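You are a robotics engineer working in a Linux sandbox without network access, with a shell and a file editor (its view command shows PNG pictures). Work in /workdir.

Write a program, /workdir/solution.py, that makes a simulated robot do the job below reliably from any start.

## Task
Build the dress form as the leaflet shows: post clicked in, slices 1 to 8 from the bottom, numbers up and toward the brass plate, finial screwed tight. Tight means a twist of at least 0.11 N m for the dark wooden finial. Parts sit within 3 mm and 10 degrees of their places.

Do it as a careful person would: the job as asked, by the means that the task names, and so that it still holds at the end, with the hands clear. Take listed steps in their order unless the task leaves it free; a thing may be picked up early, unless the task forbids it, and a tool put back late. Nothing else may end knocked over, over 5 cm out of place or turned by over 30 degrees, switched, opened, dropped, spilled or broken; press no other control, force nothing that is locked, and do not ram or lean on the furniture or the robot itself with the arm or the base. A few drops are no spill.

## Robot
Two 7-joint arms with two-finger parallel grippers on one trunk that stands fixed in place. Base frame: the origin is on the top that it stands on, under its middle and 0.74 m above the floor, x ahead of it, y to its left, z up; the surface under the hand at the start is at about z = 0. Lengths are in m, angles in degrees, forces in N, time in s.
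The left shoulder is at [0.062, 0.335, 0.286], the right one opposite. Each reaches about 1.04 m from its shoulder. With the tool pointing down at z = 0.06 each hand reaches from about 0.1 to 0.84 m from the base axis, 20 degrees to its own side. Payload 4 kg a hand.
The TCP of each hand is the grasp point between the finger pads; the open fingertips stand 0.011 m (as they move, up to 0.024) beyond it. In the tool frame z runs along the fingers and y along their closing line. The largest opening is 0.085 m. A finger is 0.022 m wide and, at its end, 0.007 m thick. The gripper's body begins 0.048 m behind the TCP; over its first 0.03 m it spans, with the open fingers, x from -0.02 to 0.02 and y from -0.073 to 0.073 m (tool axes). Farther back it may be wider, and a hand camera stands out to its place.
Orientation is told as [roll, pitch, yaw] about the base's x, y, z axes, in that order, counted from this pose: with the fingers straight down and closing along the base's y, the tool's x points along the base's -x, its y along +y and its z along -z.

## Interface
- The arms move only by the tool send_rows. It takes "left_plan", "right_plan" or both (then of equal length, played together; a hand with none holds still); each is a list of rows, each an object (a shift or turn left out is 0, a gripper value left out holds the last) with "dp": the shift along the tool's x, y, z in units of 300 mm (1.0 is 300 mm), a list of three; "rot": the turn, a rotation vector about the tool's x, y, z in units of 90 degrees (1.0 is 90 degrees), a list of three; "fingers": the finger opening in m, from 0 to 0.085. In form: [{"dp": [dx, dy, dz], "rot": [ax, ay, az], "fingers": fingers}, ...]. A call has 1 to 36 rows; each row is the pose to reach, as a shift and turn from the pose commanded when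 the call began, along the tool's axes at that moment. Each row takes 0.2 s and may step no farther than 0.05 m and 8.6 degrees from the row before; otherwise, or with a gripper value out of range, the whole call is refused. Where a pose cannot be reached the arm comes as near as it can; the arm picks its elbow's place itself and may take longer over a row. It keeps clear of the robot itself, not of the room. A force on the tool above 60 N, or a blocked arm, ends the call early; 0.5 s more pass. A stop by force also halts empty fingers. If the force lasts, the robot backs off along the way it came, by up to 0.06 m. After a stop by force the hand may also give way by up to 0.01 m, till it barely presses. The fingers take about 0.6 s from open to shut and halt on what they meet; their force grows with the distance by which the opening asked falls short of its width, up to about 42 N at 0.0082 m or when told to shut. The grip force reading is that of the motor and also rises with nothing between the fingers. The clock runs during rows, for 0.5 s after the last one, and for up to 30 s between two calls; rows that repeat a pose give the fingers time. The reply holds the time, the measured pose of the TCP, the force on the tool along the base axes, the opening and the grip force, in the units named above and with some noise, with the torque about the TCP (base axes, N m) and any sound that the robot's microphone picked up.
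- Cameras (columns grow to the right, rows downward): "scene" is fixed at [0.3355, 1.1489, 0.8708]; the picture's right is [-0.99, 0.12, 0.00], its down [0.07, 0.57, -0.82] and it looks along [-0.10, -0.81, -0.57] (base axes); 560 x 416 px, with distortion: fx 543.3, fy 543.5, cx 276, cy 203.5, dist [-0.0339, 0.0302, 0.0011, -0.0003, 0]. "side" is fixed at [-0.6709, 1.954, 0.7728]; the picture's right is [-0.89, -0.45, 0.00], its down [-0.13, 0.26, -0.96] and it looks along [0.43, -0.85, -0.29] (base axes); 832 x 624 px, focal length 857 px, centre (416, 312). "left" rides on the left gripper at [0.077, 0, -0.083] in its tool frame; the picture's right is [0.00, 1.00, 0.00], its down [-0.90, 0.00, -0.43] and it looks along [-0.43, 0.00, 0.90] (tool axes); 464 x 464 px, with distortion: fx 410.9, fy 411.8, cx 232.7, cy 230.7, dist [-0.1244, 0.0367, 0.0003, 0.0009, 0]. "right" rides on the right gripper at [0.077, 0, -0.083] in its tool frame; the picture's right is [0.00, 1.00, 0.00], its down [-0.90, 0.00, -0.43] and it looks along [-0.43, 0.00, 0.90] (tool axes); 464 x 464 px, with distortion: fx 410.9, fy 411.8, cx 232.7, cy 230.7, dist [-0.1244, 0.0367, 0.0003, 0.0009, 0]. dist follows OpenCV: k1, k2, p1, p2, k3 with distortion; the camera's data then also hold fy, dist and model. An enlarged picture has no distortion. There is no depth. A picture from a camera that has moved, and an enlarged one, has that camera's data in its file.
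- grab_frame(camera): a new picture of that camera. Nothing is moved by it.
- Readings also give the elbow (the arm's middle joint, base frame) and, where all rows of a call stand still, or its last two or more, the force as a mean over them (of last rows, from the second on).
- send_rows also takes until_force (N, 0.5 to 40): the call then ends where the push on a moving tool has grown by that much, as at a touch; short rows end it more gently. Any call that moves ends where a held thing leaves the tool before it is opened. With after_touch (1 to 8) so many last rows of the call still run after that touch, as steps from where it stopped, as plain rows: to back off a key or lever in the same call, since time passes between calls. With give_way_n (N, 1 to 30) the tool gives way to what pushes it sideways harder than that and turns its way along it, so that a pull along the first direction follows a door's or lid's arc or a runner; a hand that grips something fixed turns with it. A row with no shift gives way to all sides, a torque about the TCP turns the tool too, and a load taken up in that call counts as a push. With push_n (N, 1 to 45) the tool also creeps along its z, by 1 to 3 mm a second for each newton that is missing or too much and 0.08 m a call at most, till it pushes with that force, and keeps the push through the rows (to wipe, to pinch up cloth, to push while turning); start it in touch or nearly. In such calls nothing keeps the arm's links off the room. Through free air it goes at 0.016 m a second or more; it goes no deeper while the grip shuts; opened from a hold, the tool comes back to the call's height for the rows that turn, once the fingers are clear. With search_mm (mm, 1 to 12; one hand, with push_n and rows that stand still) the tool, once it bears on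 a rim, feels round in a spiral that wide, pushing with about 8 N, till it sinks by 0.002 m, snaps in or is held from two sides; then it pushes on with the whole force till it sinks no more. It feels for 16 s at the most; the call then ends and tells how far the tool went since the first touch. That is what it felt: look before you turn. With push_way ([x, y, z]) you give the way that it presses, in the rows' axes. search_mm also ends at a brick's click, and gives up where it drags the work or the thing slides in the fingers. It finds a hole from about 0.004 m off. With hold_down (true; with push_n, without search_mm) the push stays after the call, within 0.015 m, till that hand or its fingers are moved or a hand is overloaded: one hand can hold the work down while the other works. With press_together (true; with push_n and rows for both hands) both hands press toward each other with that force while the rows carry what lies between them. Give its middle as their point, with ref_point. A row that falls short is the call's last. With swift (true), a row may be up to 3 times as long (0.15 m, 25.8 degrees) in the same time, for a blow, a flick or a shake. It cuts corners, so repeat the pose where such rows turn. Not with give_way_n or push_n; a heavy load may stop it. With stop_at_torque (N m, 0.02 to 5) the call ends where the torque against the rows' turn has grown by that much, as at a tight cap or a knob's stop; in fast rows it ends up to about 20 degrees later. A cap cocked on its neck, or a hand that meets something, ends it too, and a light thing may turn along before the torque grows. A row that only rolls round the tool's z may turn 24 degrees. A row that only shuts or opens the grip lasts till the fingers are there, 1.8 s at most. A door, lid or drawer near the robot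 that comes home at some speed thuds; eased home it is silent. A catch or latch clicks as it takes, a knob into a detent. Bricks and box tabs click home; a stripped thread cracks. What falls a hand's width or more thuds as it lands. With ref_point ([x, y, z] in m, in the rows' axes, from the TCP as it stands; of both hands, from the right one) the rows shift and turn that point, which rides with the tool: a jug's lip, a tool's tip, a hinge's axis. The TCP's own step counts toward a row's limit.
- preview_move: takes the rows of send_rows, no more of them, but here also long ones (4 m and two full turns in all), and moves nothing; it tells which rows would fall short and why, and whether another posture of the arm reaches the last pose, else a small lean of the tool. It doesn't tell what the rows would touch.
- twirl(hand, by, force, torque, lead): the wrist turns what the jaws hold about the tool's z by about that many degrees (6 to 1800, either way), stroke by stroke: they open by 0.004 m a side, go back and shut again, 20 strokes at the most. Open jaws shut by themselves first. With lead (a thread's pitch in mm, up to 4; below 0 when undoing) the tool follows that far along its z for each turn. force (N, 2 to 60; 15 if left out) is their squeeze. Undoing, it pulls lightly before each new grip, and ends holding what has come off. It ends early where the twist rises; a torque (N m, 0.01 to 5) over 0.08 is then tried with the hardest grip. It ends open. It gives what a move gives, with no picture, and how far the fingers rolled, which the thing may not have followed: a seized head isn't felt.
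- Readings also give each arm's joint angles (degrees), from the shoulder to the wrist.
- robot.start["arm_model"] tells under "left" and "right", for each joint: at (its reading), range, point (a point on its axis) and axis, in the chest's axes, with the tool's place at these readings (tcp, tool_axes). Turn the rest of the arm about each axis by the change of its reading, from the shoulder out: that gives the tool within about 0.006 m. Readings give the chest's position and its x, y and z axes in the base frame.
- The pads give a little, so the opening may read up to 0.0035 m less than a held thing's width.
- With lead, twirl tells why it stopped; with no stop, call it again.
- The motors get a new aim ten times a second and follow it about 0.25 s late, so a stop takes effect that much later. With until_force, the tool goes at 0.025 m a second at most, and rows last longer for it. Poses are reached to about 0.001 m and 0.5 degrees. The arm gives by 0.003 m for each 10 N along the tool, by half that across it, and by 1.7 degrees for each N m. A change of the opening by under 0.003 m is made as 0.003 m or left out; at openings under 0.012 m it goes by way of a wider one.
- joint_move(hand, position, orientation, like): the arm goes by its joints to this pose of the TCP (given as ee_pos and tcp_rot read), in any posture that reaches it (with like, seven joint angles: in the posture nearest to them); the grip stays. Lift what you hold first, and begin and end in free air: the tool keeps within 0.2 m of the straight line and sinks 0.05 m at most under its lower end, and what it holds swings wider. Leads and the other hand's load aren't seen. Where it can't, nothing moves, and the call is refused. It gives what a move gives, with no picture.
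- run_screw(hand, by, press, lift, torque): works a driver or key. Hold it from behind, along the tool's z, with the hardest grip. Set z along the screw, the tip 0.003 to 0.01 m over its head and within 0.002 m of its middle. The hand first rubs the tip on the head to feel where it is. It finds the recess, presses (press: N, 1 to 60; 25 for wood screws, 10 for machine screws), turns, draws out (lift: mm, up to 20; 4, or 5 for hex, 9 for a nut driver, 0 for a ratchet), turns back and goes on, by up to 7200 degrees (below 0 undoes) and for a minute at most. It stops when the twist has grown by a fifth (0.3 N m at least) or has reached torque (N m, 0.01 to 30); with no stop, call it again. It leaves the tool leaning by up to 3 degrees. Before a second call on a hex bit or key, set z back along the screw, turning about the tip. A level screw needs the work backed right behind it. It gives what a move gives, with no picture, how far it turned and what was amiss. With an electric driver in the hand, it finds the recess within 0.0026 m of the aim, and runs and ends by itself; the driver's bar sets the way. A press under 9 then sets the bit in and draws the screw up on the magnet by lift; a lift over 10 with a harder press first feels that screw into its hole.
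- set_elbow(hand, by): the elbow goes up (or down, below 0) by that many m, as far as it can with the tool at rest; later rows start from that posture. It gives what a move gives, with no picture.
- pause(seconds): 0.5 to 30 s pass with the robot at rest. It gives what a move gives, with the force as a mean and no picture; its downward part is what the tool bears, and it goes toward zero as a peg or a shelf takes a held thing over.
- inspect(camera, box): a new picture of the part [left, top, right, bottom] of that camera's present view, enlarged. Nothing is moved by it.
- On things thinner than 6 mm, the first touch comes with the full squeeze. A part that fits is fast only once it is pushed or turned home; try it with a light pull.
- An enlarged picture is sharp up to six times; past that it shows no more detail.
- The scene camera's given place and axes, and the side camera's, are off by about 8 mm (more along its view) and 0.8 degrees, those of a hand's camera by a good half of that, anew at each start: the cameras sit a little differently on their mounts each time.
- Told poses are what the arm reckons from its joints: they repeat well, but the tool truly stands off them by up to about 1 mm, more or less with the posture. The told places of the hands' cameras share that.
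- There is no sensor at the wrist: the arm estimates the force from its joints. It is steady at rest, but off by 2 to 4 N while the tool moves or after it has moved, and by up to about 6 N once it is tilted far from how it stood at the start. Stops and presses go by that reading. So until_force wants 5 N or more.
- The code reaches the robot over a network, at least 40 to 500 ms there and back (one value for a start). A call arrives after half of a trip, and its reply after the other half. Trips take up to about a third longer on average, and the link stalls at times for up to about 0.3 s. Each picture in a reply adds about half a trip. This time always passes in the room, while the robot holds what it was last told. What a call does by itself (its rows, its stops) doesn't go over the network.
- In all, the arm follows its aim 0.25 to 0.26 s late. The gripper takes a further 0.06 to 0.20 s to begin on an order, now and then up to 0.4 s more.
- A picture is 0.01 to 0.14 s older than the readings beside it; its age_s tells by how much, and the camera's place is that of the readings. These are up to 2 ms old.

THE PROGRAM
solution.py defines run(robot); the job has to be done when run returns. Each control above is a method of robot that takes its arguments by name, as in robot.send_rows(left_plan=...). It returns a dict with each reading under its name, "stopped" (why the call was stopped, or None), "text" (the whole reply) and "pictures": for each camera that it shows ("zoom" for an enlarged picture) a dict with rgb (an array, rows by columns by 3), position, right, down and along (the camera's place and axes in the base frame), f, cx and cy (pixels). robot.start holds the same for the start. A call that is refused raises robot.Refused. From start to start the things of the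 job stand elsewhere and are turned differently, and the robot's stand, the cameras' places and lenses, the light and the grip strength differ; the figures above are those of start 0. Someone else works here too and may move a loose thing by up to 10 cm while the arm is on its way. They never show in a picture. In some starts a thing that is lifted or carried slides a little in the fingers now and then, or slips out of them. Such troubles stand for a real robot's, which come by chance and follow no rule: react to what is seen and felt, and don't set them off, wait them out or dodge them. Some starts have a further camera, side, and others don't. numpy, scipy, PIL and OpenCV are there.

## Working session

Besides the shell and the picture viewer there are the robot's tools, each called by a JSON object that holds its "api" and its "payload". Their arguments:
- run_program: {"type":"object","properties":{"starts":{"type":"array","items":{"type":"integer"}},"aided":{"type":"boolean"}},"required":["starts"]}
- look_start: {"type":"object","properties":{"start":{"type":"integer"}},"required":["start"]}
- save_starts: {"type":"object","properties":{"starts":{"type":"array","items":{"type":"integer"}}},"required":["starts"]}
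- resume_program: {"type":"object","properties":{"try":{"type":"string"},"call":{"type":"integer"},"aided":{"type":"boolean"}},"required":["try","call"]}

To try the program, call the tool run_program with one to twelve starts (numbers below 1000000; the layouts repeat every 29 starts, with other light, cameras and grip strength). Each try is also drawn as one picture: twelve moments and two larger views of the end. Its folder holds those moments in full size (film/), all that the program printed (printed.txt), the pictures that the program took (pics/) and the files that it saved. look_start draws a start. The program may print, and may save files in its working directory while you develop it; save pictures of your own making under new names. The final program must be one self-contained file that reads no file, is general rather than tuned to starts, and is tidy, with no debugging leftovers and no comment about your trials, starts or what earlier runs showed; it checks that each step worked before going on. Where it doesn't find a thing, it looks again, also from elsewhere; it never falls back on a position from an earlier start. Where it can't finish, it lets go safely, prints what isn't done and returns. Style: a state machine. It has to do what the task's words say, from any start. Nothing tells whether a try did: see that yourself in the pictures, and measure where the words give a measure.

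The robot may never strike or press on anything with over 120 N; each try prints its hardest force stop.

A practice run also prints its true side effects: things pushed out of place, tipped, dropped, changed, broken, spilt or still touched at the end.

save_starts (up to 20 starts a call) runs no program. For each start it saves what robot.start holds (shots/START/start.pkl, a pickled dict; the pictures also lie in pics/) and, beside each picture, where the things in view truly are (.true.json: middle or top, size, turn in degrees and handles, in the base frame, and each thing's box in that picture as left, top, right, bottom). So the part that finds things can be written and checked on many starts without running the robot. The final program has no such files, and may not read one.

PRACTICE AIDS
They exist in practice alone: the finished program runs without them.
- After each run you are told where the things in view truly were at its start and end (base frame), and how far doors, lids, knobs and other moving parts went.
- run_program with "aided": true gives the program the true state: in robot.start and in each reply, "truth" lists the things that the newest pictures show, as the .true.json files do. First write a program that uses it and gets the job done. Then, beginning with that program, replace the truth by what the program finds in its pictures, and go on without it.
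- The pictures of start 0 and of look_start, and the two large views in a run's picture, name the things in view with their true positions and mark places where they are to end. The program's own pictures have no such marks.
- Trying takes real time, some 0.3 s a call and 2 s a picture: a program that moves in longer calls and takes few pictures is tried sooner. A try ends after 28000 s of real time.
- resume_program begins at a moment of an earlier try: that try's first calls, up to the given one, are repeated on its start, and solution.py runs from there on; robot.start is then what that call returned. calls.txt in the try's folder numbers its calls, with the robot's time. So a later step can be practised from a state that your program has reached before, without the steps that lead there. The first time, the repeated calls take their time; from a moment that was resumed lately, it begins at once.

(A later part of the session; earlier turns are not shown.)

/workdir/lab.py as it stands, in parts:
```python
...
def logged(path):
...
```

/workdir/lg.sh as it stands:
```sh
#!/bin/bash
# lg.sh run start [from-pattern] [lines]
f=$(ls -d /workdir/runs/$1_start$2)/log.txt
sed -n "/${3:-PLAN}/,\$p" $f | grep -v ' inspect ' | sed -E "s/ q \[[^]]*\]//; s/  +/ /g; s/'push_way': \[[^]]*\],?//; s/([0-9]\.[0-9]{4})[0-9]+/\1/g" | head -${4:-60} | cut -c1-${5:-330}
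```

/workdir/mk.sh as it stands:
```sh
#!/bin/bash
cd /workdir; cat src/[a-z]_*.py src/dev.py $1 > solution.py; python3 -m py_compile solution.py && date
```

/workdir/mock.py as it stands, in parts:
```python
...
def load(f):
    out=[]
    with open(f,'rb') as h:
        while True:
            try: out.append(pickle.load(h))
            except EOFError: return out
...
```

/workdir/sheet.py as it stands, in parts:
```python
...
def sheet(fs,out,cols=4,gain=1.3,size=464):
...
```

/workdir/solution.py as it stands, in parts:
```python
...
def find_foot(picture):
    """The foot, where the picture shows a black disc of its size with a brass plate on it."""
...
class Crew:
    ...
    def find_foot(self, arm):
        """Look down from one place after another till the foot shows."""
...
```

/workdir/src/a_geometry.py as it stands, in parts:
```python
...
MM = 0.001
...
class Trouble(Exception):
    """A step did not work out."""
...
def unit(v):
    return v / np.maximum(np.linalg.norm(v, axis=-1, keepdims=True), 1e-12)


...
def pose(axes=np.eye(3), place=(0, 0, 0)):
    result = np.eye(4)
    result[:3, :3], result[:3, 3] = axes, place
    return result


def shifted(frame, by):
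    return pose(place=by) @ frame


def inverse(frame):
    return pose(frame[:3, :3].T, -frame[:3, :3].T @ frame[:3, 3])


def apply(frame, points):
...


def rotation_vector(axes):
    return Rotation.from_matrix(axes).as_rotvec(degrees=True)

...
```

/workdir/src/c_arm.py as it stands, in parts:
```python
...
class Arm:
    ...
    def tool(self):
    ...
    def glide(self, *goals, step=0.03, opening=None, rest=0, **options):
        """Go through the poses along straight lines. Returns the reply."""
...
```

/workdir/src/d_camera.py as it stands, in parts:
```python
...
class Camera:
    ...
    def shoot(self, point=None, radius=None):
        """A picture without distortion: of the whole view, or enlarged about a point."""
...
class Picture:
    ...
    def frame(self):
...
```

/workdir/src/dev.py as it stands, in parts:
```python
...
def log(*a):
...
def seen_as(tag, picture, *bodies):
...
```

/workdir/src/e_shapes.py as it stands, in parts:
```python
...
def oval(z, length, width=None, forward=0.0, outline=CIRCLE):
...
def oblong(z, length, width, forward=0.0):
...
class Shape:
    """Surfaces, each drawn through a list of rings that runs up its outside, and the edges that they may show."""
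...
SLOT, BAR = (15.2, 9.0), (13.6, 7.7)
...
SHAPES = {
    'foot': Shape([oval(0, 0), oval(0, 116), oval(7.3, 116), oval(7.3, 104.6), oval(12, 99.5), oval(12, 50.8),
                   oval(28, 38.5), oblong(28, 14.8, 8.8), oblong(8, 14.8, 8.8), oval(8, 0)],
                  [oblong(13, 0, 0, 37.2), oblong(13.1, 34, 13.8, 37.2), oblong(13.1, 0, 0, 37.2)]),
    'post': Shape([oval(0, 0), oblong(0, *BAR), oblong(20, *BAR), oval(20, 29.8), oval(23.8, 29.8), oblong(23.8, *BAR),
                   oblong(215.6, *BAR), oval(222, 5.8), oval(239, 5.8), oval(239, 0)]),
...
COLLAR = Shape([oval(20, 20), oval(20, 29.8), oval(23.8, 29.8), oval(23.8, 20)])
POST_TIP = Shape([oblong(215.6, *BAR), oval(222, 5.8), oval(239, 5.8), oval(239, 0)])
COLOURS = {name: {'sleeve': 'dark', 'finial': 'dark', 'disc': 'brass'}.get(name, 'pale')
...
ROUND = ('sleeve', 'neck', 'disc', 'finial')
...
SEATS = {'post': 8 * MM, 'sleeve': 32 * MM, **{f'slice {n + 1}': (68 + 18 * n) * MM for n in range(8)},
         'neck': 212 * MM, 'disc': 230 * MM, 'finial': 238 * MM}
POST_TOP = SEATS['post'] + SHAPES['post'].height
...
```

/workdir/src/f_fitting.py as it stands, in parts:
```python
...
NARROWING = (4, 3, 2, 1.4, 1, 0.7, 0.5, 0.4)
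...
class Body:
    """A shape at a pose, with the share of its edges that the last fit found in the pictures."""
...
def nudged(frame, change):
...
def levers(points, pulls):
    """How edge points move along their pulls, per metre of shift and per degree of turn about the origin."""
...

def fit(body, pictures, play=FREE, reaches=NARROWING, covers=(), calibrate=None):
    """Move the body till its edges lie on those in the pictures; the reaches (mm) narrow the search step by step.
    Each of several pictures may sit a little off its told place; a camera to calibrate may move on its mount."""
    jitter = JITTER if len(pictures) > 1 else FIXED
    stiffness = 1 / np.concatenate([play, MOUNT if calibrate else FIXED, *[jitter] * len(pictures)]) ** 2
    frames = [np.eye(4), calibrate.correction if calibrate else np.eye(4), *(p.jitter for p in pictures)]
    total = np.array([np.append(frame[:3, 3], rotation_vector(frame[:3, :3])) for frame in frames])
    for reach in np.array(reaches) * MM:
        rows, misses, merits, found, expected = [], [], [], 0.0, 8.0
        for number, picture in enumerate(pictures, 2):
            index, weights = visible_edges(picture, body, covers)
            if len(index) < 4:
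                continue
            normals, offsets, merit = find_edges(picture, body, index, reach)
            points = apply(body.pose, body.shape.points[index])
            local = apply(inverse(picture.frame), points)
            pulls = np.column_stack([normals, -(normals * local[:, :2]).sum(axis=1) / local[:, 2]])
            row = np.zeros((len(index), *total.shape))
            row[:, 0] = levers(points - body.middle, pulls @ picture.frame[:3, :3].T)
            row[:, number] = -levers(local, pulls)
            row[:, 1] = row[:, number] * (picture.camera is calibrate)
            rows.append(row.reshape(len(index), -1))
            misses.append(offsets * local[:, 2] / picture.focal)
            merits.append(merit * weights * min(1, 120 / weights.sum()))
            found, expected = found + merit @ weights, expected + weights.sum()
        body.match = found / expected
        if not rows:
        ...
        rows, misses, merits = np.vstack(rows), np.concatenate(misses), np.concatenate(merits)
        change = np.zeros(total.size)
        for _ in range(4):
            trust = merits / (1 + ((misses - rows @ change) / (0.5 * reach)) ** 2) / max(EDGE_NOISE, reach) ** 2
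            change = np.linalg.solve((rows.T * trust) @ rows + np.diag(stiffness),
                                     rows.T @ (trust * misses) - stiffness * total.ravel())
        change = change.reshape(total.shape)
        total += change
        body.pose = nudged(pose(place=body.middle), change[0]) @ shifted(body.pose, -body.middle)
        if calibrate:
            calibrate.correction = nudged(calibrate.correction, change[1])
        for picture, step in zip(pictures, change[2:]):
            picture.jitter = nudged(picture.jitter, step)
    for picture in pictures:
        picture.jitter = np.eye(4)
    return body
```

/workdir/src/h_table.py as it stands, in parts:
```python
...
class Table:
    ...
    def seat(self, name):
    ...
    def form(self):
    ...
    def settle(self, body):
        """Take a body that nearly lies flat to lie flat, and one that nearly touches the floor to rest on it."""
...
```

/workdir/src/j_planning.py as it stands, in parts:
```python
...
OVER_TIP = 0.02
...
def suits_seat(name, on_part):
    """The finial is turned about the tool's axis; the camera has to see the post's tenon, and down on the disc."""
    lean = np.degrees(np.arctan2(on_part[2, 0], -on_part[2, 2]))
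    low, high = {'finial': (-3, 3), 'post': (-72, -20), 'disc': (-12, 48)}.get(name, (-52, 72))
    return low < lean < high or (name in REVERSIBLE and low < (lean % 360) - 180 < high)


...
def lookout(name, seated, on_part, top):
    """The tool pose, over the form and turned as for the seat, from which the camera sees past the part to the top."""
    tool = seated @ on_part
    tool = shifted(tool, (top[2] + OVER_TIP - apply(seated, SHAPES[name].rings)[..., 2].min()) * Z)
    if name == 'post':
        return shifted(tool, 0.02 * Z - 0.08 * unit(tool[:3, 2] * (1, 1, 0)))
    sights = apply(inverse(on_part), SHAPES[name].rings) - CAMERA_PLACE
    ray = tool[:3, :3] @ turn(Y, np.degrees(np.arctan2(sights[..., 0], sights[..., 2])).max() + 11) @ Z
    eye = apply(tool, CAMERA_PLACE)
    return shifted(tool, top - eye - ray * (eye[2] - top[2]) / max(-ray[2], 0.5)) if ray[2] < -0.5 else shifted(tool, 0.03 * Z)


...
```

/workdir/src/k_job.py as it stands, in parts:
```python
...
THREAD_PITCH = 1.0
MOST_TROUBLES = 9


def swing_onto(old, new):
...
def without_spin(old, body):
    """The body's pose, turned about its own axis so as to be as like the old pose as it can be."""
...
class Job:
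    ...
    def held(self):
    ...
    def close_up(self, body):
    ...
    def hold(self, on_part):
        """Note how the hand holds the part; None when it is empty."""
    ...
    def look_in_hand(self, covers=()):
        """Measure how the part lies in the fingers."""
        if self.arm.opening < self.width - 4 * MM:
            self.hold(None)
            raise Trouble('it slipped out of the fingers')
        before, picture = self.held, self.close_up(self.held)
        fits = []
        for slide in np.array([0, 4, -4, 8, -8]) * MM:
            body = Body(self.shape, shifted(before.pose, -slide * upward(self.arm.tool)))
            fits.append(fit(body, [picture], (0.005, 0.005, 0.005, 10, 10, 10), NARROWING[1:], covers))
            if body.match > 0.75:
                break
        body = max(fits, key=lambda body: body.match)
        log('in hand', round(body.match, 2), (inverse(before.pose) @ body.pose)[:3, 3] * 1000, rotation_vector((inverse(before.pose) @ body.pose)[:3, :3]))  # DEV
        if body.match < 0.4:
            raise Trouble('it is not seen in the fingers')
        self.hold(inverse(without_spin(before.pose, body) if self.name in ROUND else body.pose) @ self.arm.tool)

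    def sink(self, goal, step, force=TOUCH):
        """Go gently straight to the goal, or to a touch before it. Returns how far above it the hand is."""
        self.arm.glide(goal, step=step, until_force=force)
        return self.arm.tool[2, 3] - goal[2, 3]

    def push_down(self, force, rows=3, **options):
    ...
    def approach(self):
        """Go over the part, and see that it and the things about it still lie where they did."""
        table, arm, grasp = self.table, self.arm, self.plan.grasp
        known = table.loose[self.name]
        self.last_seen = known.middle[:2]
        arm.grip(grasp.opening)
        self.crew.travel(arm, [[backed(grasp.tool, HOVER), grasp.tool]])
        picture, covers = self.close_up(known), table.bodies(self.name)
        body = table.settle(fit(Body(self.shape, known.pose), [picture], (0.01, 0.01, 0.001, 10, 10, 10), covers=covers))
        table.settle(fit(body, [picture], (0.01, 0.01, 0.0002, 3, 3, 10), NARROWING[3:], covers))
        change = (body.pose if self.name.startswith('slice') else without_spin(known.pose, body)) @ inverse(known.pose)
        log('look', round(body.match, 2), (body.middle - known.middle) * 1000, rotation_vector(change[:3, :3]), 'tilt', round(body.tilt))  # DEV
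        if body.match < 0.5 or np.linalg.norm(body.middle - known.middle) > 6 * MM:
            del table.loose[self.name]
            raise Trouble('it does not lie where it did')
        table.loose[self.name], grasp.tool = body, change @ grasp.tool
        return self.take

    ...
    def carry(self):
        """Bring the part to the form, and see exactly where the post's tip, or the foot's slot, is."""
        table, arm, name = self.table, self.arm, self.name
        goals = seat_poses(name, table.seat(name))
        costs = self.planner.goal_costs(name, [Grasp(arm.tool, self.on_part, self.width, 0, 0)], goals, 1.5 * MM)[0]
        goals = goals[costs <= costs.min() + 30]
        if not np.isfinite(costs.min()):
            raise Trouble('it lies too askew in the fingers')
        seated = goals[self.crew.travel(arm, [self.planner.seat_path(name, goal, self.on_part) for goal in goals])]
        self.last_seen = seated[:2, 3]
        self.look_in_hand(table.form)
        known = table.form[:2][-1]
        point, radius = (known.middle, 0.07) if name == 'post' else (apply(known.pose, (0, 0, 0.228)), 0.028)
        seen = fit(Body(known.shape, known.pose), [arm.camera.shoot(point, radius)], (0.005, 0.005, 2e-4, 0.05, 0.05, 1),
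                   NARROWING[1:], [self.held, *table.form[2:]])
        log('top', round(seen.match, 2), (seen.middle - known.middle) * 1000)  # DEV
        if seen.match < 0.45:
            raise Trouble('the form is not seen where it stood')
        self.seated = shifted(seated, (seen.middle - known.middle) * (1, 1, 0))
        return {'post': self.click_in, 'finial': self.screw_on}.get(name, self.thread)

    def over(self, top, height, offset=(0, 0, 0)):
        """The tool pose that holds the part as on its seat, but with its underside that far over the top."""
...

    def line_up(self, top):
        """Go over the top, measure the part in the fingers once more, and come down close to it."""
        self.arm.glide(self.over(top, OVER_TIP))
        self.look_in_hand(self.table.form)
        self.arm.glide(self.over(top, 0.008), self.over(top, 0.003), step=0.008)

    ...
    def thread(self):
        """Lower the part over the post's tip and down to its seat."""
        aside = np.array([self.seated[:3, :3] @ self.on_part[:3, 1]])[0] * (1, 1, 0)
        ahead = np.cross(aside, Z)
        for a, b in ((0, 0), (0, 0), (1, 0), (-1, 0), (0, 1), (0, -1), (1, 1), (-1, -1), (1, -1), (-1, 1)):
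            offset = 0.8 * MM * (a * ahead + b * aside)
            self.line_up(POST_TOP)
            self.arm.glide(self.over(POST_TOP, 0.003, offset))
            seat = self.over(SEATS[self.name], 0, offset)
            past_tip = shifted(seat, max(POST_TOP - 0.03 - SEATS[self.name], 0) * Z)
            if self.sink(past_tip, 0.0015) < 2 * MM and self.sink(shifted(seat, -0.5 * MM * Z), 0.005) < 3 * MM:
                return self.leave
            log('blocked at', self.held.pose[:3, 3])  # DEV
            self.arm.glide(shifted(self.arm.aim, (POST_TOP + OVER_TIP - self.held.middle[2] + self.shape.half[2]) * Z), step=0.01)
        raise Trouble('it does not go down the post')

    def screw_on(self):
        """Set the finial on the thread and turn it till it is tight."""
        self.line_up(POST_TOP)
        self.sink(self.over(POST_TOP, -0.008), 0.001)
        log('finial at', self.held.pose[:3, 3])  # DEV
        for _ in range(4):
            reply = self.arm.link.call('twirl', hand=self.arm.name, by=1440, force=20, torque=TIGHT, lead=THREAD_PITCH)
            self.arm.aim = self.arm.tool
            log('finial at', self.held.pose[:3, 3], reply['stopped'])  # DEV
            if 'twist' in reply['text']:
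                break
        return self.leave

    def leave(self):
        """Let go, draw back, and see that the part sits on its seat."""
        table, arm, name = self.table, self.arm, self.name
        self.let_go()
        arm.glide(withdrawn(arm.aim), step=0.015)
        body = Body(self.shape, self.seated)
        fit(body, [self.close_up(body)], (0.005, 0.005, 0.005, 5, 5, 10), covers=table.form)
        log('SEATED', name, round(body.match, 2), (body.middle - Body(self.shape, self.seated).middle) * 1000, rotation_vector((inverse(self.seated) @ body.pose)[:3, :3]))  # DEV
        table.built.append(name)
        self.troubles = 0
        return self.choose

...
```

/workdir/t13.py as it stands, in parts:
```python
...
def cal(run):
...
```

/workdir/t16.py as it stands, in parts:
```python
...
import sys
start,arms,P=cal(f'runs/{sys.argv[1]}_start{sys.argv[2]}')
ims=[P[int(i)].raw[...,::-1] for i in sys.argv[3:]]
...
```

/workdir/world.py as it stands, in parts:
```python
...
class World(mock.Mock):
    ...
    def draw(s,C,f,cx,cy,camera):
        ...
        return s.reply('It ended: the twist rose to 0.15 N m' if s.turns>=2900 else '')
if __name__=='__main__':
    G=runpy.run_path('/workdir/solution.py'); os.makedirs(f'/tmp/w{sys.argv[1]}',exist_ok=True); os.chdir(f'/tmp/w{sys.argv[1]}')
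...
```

View /workdir/my/sheet.png

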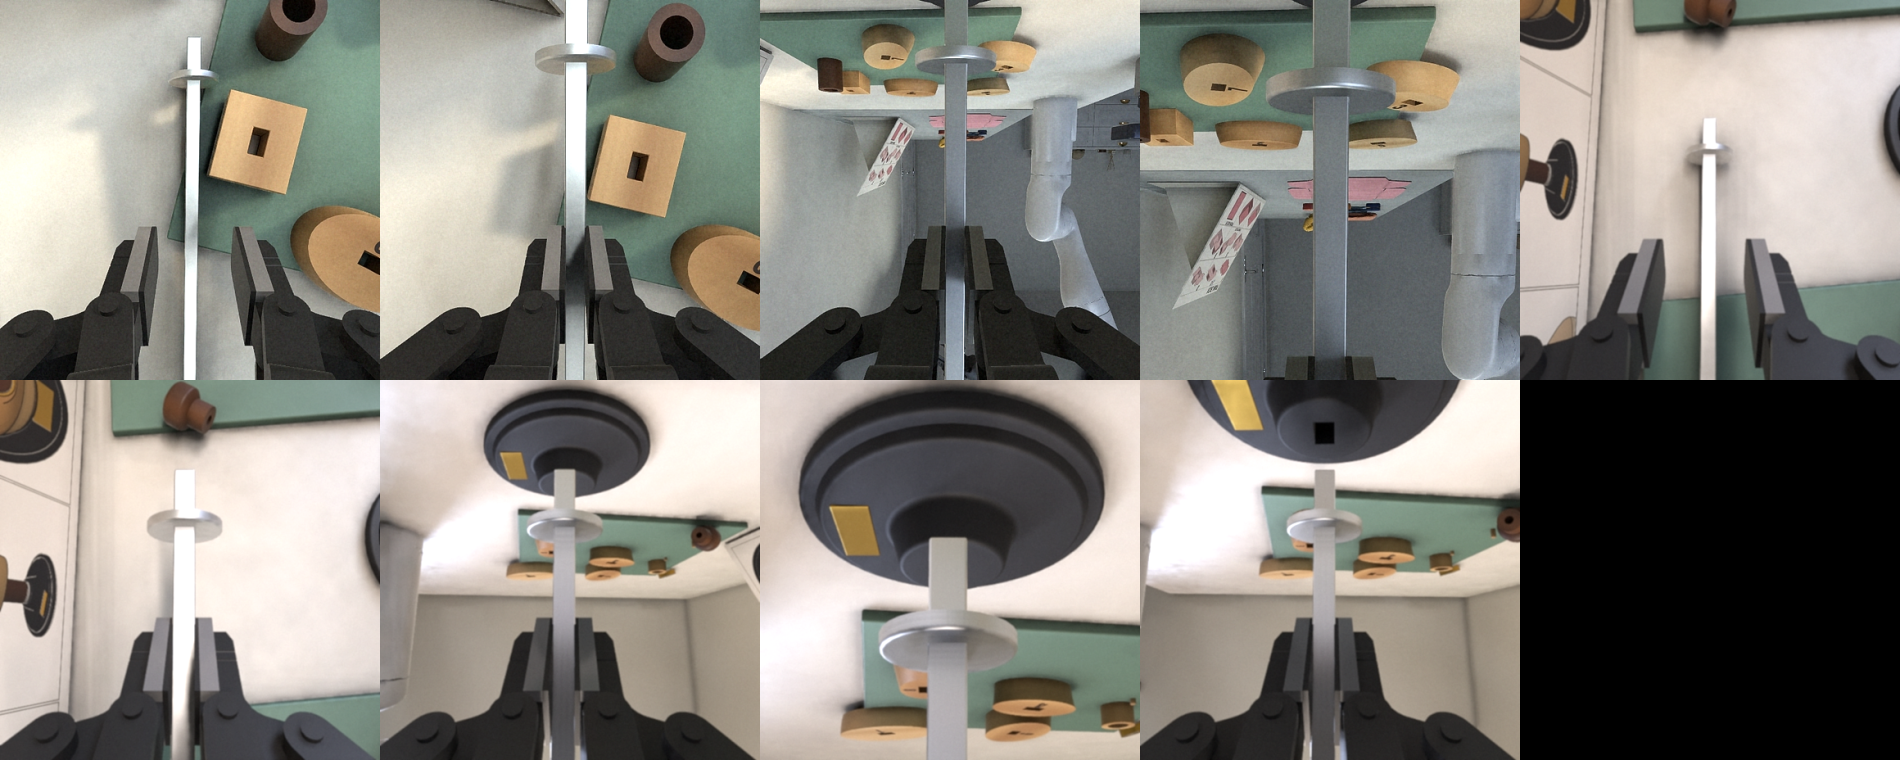

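```bash
cd /workdir && python3 - <<'E'
p='src/f_fitting.py'; s=open(p).read()
s=s.replace("""covers=(), calibrate=None):
    \"\"\"Move the body till its edges lie on those in the pictures; the reaches (mm) narrow the search step by step.
""","""covers=(), calibrate=None, about=None):
    \"\"\"Move the body till its edges lie on those in the pictures; the reaches (mm) narrow the search step by step.
    The play counts about the given pose, or else about the body's middle and along the base's axes.
""")
s=s.replace("""    for reach in np.array(reaches) * MM:
""","""    anchor = inverse(body.pose) @ (pose(place=body.middle) if about is None else about)
    for reach in np.array(reaches) * MM:
        pivot = body.pose @ anchor
""")
s=s.replace("levers(points - body.middle, pulls @ picture.frame[:3, :3].T)","levers(apply(inverse(pivot), points), pulls @ picture.frame[:3, :3].T @ pivot[:3, :3])")
s=s.replace("nudged(pose(place=body.middle), change[0]) @ shifted(body.pose, -body.middle)","nudged(pivot, change[0]) @ inverse(anchor)")
open(p,'w').write(s)
p='src/e_shapes.py'; s=open(p).read()
s=s.replace("POST_TIP =","POST_END = Shape([oval(0, 0), oblong(0, *BAR), oblong(20, *BAR), oval(20, 29.8), oval(23.8, 29.8), oblong(23.8, *BAR)])\nPOST_TIP =")
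open(p,'w').write(s)
p='src/j_planning.py'; s=open(p).read()
s=s.replace("'post': (-72, -20)","'post': (-53, -20)")
s=s.replace("0.02 * Z - 0.08 * unit(tool[:3, 2] * (1, 1, 0)))","0.015 * Z - 0.07 * unit(tool[:3, 2] * (1, 1, 0)) + 0.035 * tool[:3, 1])")
open(p,'w').write(s)
p='src/k_job.py'; s=open(p).read()
a=s.index("        before, picture = self.held"); b=s.index("    def sink(")
s=s[:a]+'''        tool, shape = self.arm.tool, POST_END if self.name == 'post' else self.shape
        before, pads = Body(shape, self.held.pose), tool @ pose(place=(0, 0, 0.012))
        play = (0.002, 0.0005, 0.002, 0.5, 4, 0.5) if self.name == 'post' else (0.004, 0.001, 0.004, 4, 8, 4)
        picture, fits = self.close_up(before), []
        for slide in np.array([0, 4, -4, 8, -8]) * MM:
            body = Body(shape, shifted(before.pose, -slide * before.pose[:3, 2]))
            fits.append(fit(body, [picture], play, NARROWING[1:], [self.held] * (self.name == 'post') + list(covers), about=pads))
            if body.match > 0.75:
                break
        body = max(fits, key=lambda body: body.match)
        log('in hand', round(body.match, 2), (body.middle - before.middle) @ tool[:3, :3] * 1000, rotation_vector((inverse(before.pose) @ body.pose)[:3, :3]))  # DEV
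        seen_as('hand', picture, body)  # DEV
        if body.match < 0.4:
            raise Trouble('it is not seen in the fingers')
        self.hold(inverse(without_spin(before.pose, body) if self.name in ROUND else body.pose) @ tool)

'''+s[b:]
s=s.replace("[self.held] * (self.name == 'post') + list(covers)","covers")
s=s.replace("""        body = table.settle(fit(Body(self.shape, known.pose), [picture], (0.01, 0.01, 0.001, 10, 10, 10), covers=covers))
        table.settle(fit(body, [picture], (0.01, 0.01, 0.0002, 3, 3, 10), NARROWING[3:], covers))
""","""        tilting = 0.02 if self.name == 'post' else 5
        body = Body(self.shape, known.pose)
        for rising, reaches in ((0.0005, NARROWING), (0.0001, NARROWING[3:])):
            table.settle(fit(body, [picture], (0.01, 0.01, rising, tilting, tilting, 10), reaches, covers))
        seen_as('look', picture, body)  # DEV
""")
s=s.replace("""        seen = fit(Body(known.shape, known.pose), [arm.camera.shoot(point, radius)], (0.005, 0.005, 2e-4, 0.05, 0.05, 1),
                   NARROWING[1:], [self.held, *table.form[2:]])
""","""        picture = arm.camera.shoot(point, radius)
        seen = fit(Body(known.shape, known.pose), [picture], (0.005, 0.005, 2e-4, 0.05, 0.05, 1), NARROWING[1:],
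                   [self.held, *table.form[2:]])
        seen_as('top', picture, seen)  # DEV
""")
s=s.replace("""        fit(body, [self.close_up(body)], (0.005, 0.005, 0.005, 5, 5, 10), covers=table.form)
""","""        picture = self.close_up(body)
        fit(body, [picture], (0.005, 0.005, 0.005, 5, 5, 10), covers=table.form)
        seen_as('seated', picture, body)  # DEV
""")
a=s.index("    def line_up("); b=s.index("    def screw_on(")
s=s[:a]+'''    def feel_in(self, top, depth):
        """Lower the part by the depth past the top; where it bears on the rim, lift it and try again close by."""
        aside = unit((self.seated @ self.on_part)[:3, 1] * (1, 1, 0))
        self.arm.glide(self.over(top, OVER_TIP))
        for ahead, side in PROBES:
            offset = MM * (ahead * np.cross(aside, Z) + side * aside)
            self.look_in_hand(self.table.form)
            self.arm.glide(self.over(top, 0.006, offset), self.over(top, 0.0025, offset), step=0.008)
            if self.sink(self.over(top, -depth, offset), 0.0015) < 2 * MM:
                self.seated = shifted(self.seated, offset)
                return
            log('blocked at', self.held.pose[:3, 3], offset)  # DEV
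            self.arm.glide(self.over(top, 0.008, offset), step=0.01)
        raise Trouble('it does not go in')

    def click_in(self):
        """Bring the tenon into the foot's slot, and push till it clicks."""
        self.feel_in(SHAPES['foot'].height, 0.012)
        for force in (20, 33, 45):
            if 'click' in self.push_down(force, 8)['text'].lower():
                log('post height', self.held.pose[:3, 3])  # DEV
                return self.leave
        raise Trouble('it did not click in')

    def thread(self):
        """Lower the part over the post's tip and down to its seat."""
        self.feel_in(POST_TOP, min(0.03, POST_TOP - SEATS[self.name] - 0.002))
        if self.sink(self.over(SEATS[self.name], -0.5 * MM), 0.005) > 3 * MM:
            raise Trouble('it does not go down the post')
        return self.leave

'''+s[b:]
s=s.replace("""        self.line_up(POST_TOP)
        self.sink(self.over(POST_TOP, -0.008), 0.001)
""","""        self.feel_in(POST_TOP, -0.002)
        self.sink(self.over(POST_TOP, -0.008), 0.001)
""")
s=s.replace("MOST_TROUBLES = 9\n","""MOST_TROUBLES = 9
PROBES = [(0, 0), (0.7, 0), (-0.7, 0), (0, 0.7), (0, -0.7), (1.4, 0), (-1.4, 0), (0.9, 0.8), (-0.9, -0.8), (0.9, -0.8), (-0.9, 0.8)]
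""")
open(p,'w').write(s)
E
cat > vf.py <<'E'
"""vf.py run start first count [tag]: draw logged fits"""
from lab import *
import sys
def fits(run):
    start,arms,P=logged(run); out=[]
    for tag,n,corr,white,bs in mock.load(run+'/fits.pkl'):
        p=P[n]; out.append((tag,p,corr,white,[Body(SHAPES[nm] if nm else POST_END,T,m) for nm,T,m in bs]))
    return out
def use(e): e[1].camera.correction,e[1].camera.white=e[2],e[3]; return e[1]
if __name__=='__main__':
    F=[e for e in fits(f'runs/{sys.argv[1]}_start{sys.argv[2]}') if len(sys.argv)<6 or e[0] in sys.argv[5].split(',')]; a=int(sys.argv[3]); ims=[]
    for e in F[a:][:int(sys.argv[4])]:
        im=draw(use(e),e[4],gain=1.2); cv2.putText(im,f'{e[0]} {e[1].n} {e[4][0].match:.2f}',(8,36),0,1.2,(0,255,255),2); ims.append(im)
    sheet(ims,'my/sheet.png',cols=min(len(ims),5),size=380 if len(ims)>3 else 500,gain=1); print(len(F))
E
export OMP_NUM_THREADS=1 OPENBLAS_NUM_THREADS=1; ./mk.sh; timeout 400 python3 world.py 19
```

```text
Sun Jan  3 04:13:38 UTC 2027
post: the foot was not found
Not done: post, sleeve, slice 1, slice 2, slice 3, slice 4, slice 5, slice 6, slice 7, slice 8, neck, disc, finial
19 t 28 cpu 1 built 0 {}
```

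```bash
cd /workdir && export OMP_NUM_THREADS=1 OPENBLAS_NUM_THREADS=1; (timeout 400 python3 world.py 9 & python3 - <<'E'
from t13 import *
for r in ('011_start19','011_start9','010_start17'):
    start,arms,P=cal('runs/'+r); f=find_foot(P[0]); print(f.match,f.middle)
import world,runpy
G=runpy.run_path('solution.py'); m=world.World(G,19); c=G['Crew'](m); g=G['run'].__globals__
fit0=g['fit']
def f(*a,**k):
    b=fit0(*a,**k); print('fit',b.match); return b
g['fit']=f
try: c.find_foot(c.right)
except Exception as e: print(e)
E
wait)
```

```text
0.756479998910978 [ 0.2641 -0.1215  0.012 ]
0.8343366431235336 [ 0.2912 -0.2129  0.015 ]
0.8241656148630581 [ 0.3251 -0.0282  0.0138]
fit 0.580442887512961
fit 0.5871143171199168
fit 0.5584363326187645
fit 0.5903263472480191
the foot was not found
The dress form is built.
9 t 624 cpu 51 built 13 {}
```

```bash
cd /workdir && sed -i 's/            if body.match > 0.6:\n                return body/X/; /body = fit(resting(body.shape, axes, body.middle, 0)/{n;s/0.6/0.5/}' src/g_finding.py && ./mk.sh
```

```text
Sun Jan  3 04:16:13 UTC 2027
```

{"api": "run_program", "payload": {"starts": [9,19]}}

```text
start 9: the program ran to its end; ended at 214 s after 98 calls; force stops 0; side effects: form post is still touched; picture: runs/012_start9/film.png
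truly, at the start (base frame, m): dress form foot middle [0.29, -0.213, 0.014], turned -88.0 degrees; long dark sleeve middle [0.45, -0.008, 0.026], turned -54.0 degrees; dress form slice middle [0.25, -0.545, 0.017], turned -43.0 degrees; dress form slice middle [0.362, 0.112, 0.017], turned -11.0 degrees; dress form slice middle [0.229, -0.045, 0.017], turned 143.0 degrees; dress form slice middle [0.38, -0.37, 0.017], turned 67.0 degrees; dress form slice middle [0.239, 0.106, 0.017], turned -157.0 degrees; dress form slice middle [0.381, -0.505, 0.017], turned 29.0 degrees; dress form slice middle [0.36, -0.08, 0.017], turned -107.0 degrees; dress form slice middle [0.226, -0.408, 0.015], turned -63.0 degrees; short pale neck middle [0.463, -0.579, 0.017], turned -124.0 degrees; brass neck disc middle [0.493, -0.487, 0.012], turned 34.0 degrees; flat metal post middle [0.467, 0.131, 0.015], turned 92.0 degrees; dark wooden finial middle [0.462, -0.349, 0.022], turned 160.0 degrees; dress form leaflet middle [0.62, -0.225, 0.133], turned -87.0 degrees; finial board middle [0.369, -0.465, 0.009], turned -90.0 degrees
truly, at the end (base frame, m): dress form foot middle [0.29, -0.213, 0.014], turned -88.0 degrees; long dark sleeve middle [0.45, -0.008, 0.026], turned -54.0 degrees; dress form slice middle [0.25, -0.545, 0.017], turned -43.0 degrees; dress form slice middle [0.362, 0.112, 0.017], turned -11.0 degrees; dress form slice middle [0.229, -0.045, 0.017], turned 143.0 degrees; dress form slice middle [0.38, -0.37, 0.017], turned 67.0 degrees; dress form slice middle [0.239, 0.106, 0.017], turned -157.0 degrees; dress form slice middle [0.381, -0.505, 0.017], turned 29.0 degrees; dress form slice middle [0.36, -0.08, 0.017], turned -107.0 degrees; dress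 form slice middle [0.226, -0.408, 0.015], turned -63.0 degrees; short pale neck middle [0.463, -0.579, 0.017], turned -124.0 degrees; brass neck disc middle [0.493, -0.487, 0.012], turned 34.0 degrees; flat metal post middle [0.29, -0.213, 0.128], turned 93.0 degrees; dark wooden finial middle [0.462, -0.349, 0.022], turned 160.0 degrees; post board middle [0.357, 0.0, 0.016], turned -88.0 degrees; finial board middle [0.369, -0.465, 0.009], turned -90.0 degrees
post: it did not click in
Not done: post, sleeve, slice 1, slice 2, slice 3, slice 4, slice 5, slice 6, slice 7, slice 8, neck, disc, finial

start 19: the program ran to its end; ended at 229 s after 98 calls; force stops 0; side effects: form post is still touched; picture: runs/012_start19/film.png
truly, at the start (base frame, m): dress form foot middle [0.265, -0.122, 0.014], turned -82.0 degrees; long dark sleeve middle [0.421, 0.24, 0.022], turned 66.0 degrees; dress form slice middle [0.249, -0.437, 0.017], turned -152.0 degrees; dress form slice middle [0.361, 0.158, 0.017], turned 90.0 degrees; dress form slice middle [0.234, 0.019, 0.017], turned 176.0 degrees; dress form slice middle [0.356, -0.33, 0.017], turned 169.0 degrees; dress form slice middle [0.263, 0.211, 0.017], turned 66.0 degrees; dress form slice middle [0.366, -0.418, 0.017], turned 82.0 degrees; dress form slice middle [0.341, 0.041, 0.017], turned 79.0 degrees; dress form slice middle [0.27, -0.292, 0.017], turned -84.0 degrees; short pale neck middle [0.444, -0.378, 0.017], turned -108.0 degrees; brass neck disc middle [0.502, -0.464, 0.008], turned 1.0 degrees; flat metal post middle [0.45, -0.022, 0.015], turned 88.0 degrees; dark wooden finial middle [0.433, -0.226, 0.022], turned -10.0 degrees; post board middle [0.358, 0.095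, 0.016], turned -90.0 degrees; dress form leaflet middle [0.613, -0.093, 0.133], turned -93.0 degrees
truly, at the end (base frame, m): dress form foot middle [0.265, -0.122, 0.014], turned -82.0 degrees; long dark sleeve middle [0.421, 0.24, 0.022], turned 66.0 degrees; dress form slice middle [0.249, -0.437, 0.017], turned -152.0 degrees; dress form slice middle [0.361, 0.158, 0.017], turned 90.0 degrees; dress form slice middle [0.234, 0.019, 0.017], turned 176.0 degrees; dress form slice middle [0.356, -0.33, 0.017], turned 169.0 degrees; dress form slice middle [0.263, 0.211, 0.017], turned 66.0 degrees; dress form slice middle [0.366, -0.418, 0.017], turned 82.0 degrees; dress form slice middle [0.341, 0.041, 0.017], turned 79.0 degrees; dress form slice middle [0.27, -0.292, 0.017], turned -84.0 degrees; short pale neck middle [0.444, -0.378, 0.017], turned -108.0 degrees; brass neck disc middle [0.502, -0.464, 0.008], turned 1.0 degrees; flat metal post middle [0.265, -0.122, 0.128], turned 98.0 degrees; dark wooden finial middle [0.433, -0.226, 0.022], turned -10.0 degrees; post board middle [0.358, 0.095, 0.016], turned -90.0 degrees; finial board middle [0.358, -0.355, 0.009], turned -90.0 degrees
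post: it did not click in
Not done: post, sleeve, slice 1, slice 2, slice 3, slice 4, slice 5, slice 6, slice 7, slice 8, neck, disc, finial
```

```bash
cd /workdir; ./lg.sh 012 9 'in hand' 40; echo; ./lg.sh 012 19 'in hand' 40; python3 - <<'E'
import mock
L=mock.load('/workdir/runs/012_start19/log.pkl')
print(L[-3][2]['text'][-900:]); print([k for k in L[-3][2]])
E
```

```text
in hand 0.66 [ 0.8228 -0.1708 -0.1757] [ 0.1199 -0.2414 0.0387]
 88 joint l 197.4 [0.3206, -0.0279, 0.1667] [-45.5, -4.5, -20.9] F [-1.0, 0.3, 0.5] w 0.0081 40.7 dq 1 
 89 joint l 200.5 [0.3214, -0.1282, 0.1714] [-0.1, -30.5, -87.2] F [-0.8, -1.1, -1.1] w 0.0081 40.9 dq 4 
in hand 0.63 [-0.7199 0.2159 0.4453] [-0.1401 0.5659 -0.0183]
top 0.6 [-0.4639 0.1639 -0.0788]
 92 send_ l 202.6 [0.2895, -0.1992, 0.1558] [0.1, -29.8, -87.2] F [1.3, 0.2, -0.6] w 0.0081 40.7 
in hand 0.65 [-0.8395 -0.3927 0.2914] [ 0.2355 0.2367 -0.0023]
 94 send_ l 204.2 [0.2899, -0.1993, 0.1383] [0.5, -29.5, -87.4] F [-1.5, -0.8, -0.7] w 0.0081 41.0 
 95 send_ l 207.0 [0.2892, -0.1989, 0.1246] [0.4, -29.5, -87.4] F [0.5, -1.4, 0.3] w 0.0081 40.6 {'until_force': 7.0} 
 96 send_ l 209.5 [0.2895, -0.1986, 0.1158] [0.3, -30.5, -87.3] F [-4.7, 7.3, 17.1] w 0.0081 41.1 {'push_n': 20, } ['heard: snap']
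 97 send_ l 212.0 [0.2895, -0.1986, 0.1156] [0.3, -31.0, -87.5] F [-7.3, 13.4, 31.9] w 0.0081 40.8 {'push_n': 33, } 
 98 send_ l 214.4 [0.2898, -0.2032, 0.0873] [0.4, -31.5, -87.5] F [-5.5, 4.2, 35.4] w 0.0081 40.9 {'push_n': 45, } 
TROUBLE post it did not click in

in hand 0.59 [ 0.0014 0.0754 -1.0206] [ 0.0286 -0.5998 0.0589]
 89 joint r 215.5 [0.2869, -0.0356, 0.1418] [0.3, -50.6, -82.4] F [-2.9, -0.1, 0.0] w 0.0081 43.5 dq 1 
in hand 0.67 [ 0.3109 0.1211 -0.2182] [-0.032 -0.0014 0.0226]
top 0.6 [ 0.5445 0.3697 -0.0758]
 92 send_ r 217.4 [0.2623, -0.1107, 0.1273] [0.3, -50.6, -82.0] F [-1.4, -0.4, -0.6] w 0.0081 43.6 
in hand 0.66 [ 0.3826 0.3184 -0.1586] [-0.1694 0.1487 -0.0057]
 94 send_ r 218.9 [0.2625, -0.1108, 0.1097] [-0.2, -50.3, -81.6] F [-2.6, -0.1, 1.0] w 0.0081 43.5 
 95 send_ r 221.6 [0.2625, -0.1104, 0.0957] [-0.2, -50.3, -81.6] F [-3.1, 0.2, -0.2] w 0.0081 43.5 {'until_force': 7.0} 
 96 send_ r 224.1 [0.263, -0.1095, 0.0887] [-0.2, -50.9, -81.7] F [-3.3, -0.2, 19.1] w 0.0081 43.9 {'push_n': 20, } 
 97 send_ r 226.5 [0.2629, -0.1096, 0.0875] [0.0, -51.0, -81.9] F [-2.8, 1.0, 32.3] w 0.0081 44.0 {'push_n': 33, } ['heard: snap']
 98 send_ r 228.9 [0.2629, -0.1095, 0.0872] [0.0, -51.7, -81.9] F [-3.4, 1.1, 43.0] w 0.0081 43.9 {'push_n': 45, } 
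TROUBLE post it did not click in
t: 224.1
left_ee_pos: [0.3397, 0.3999, 0.6597]
left_tcp_rot: [0.1, 54.9, -180.0]
left_force: [1.8, -0.2, -1.1]
left_mean force: [1.69, -0.2, -1.02]
left_torque: [0.01, 0.0, 0.26]
left_width: 0.0851
left_grasp_force: 0.1
left_joint angles: [-51.7, -26.7, 4.4, 82.7, -41.0, 87.2, 44.1]
left_elbow: [-0.061, 0.1859, 0.6619]
right_ee_pos: [0.263, -0.1095, 0.0887]
right_tcp_rot: [-0.2, -50.9, -81.7]
right_force: [-3.3, -0.2, 19.1]
right_mean force: [-2.89, 0.15, 15.73]
right_torque: [0.09, -0.18, 0.48]
right_width: 0.0081
right_grasp_force: 43.9
right_joint angles: [68.3, 50.8, -2.0, 98.0, 23.2, 79.9, 13.5]
right_elbow: [0.1849, -0.0289, 0.5521]
right joints allow a turn about the tool's z of: [200.0, -200.0]
chest position: [-0.0, -0.0002, 0.2859]
chest axes: [[1.0, 0.0, 0.0002], [0.0, 1.0, -0.0001], [-0.0002, 0.0001, 1.0]]
['stopped', 'text', 't', 'left_ee_pos', 'left_tcp_rot', 'left_force', 'left_mean force', 'left_torque', 'left_width', 'left_grasp_force', 'left_joint angles', 'left_elbow', 'right_ee_pos', 'right_tcp_rot', 'right_force', 'right_mean force', 'right_torque', 'right_width', 'right_grasp_force', 'right_joint angles', 'right_elbow', "right joints allow a turn about the tool's z of", 'chest position', 'chest axes', 'pictures']
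```

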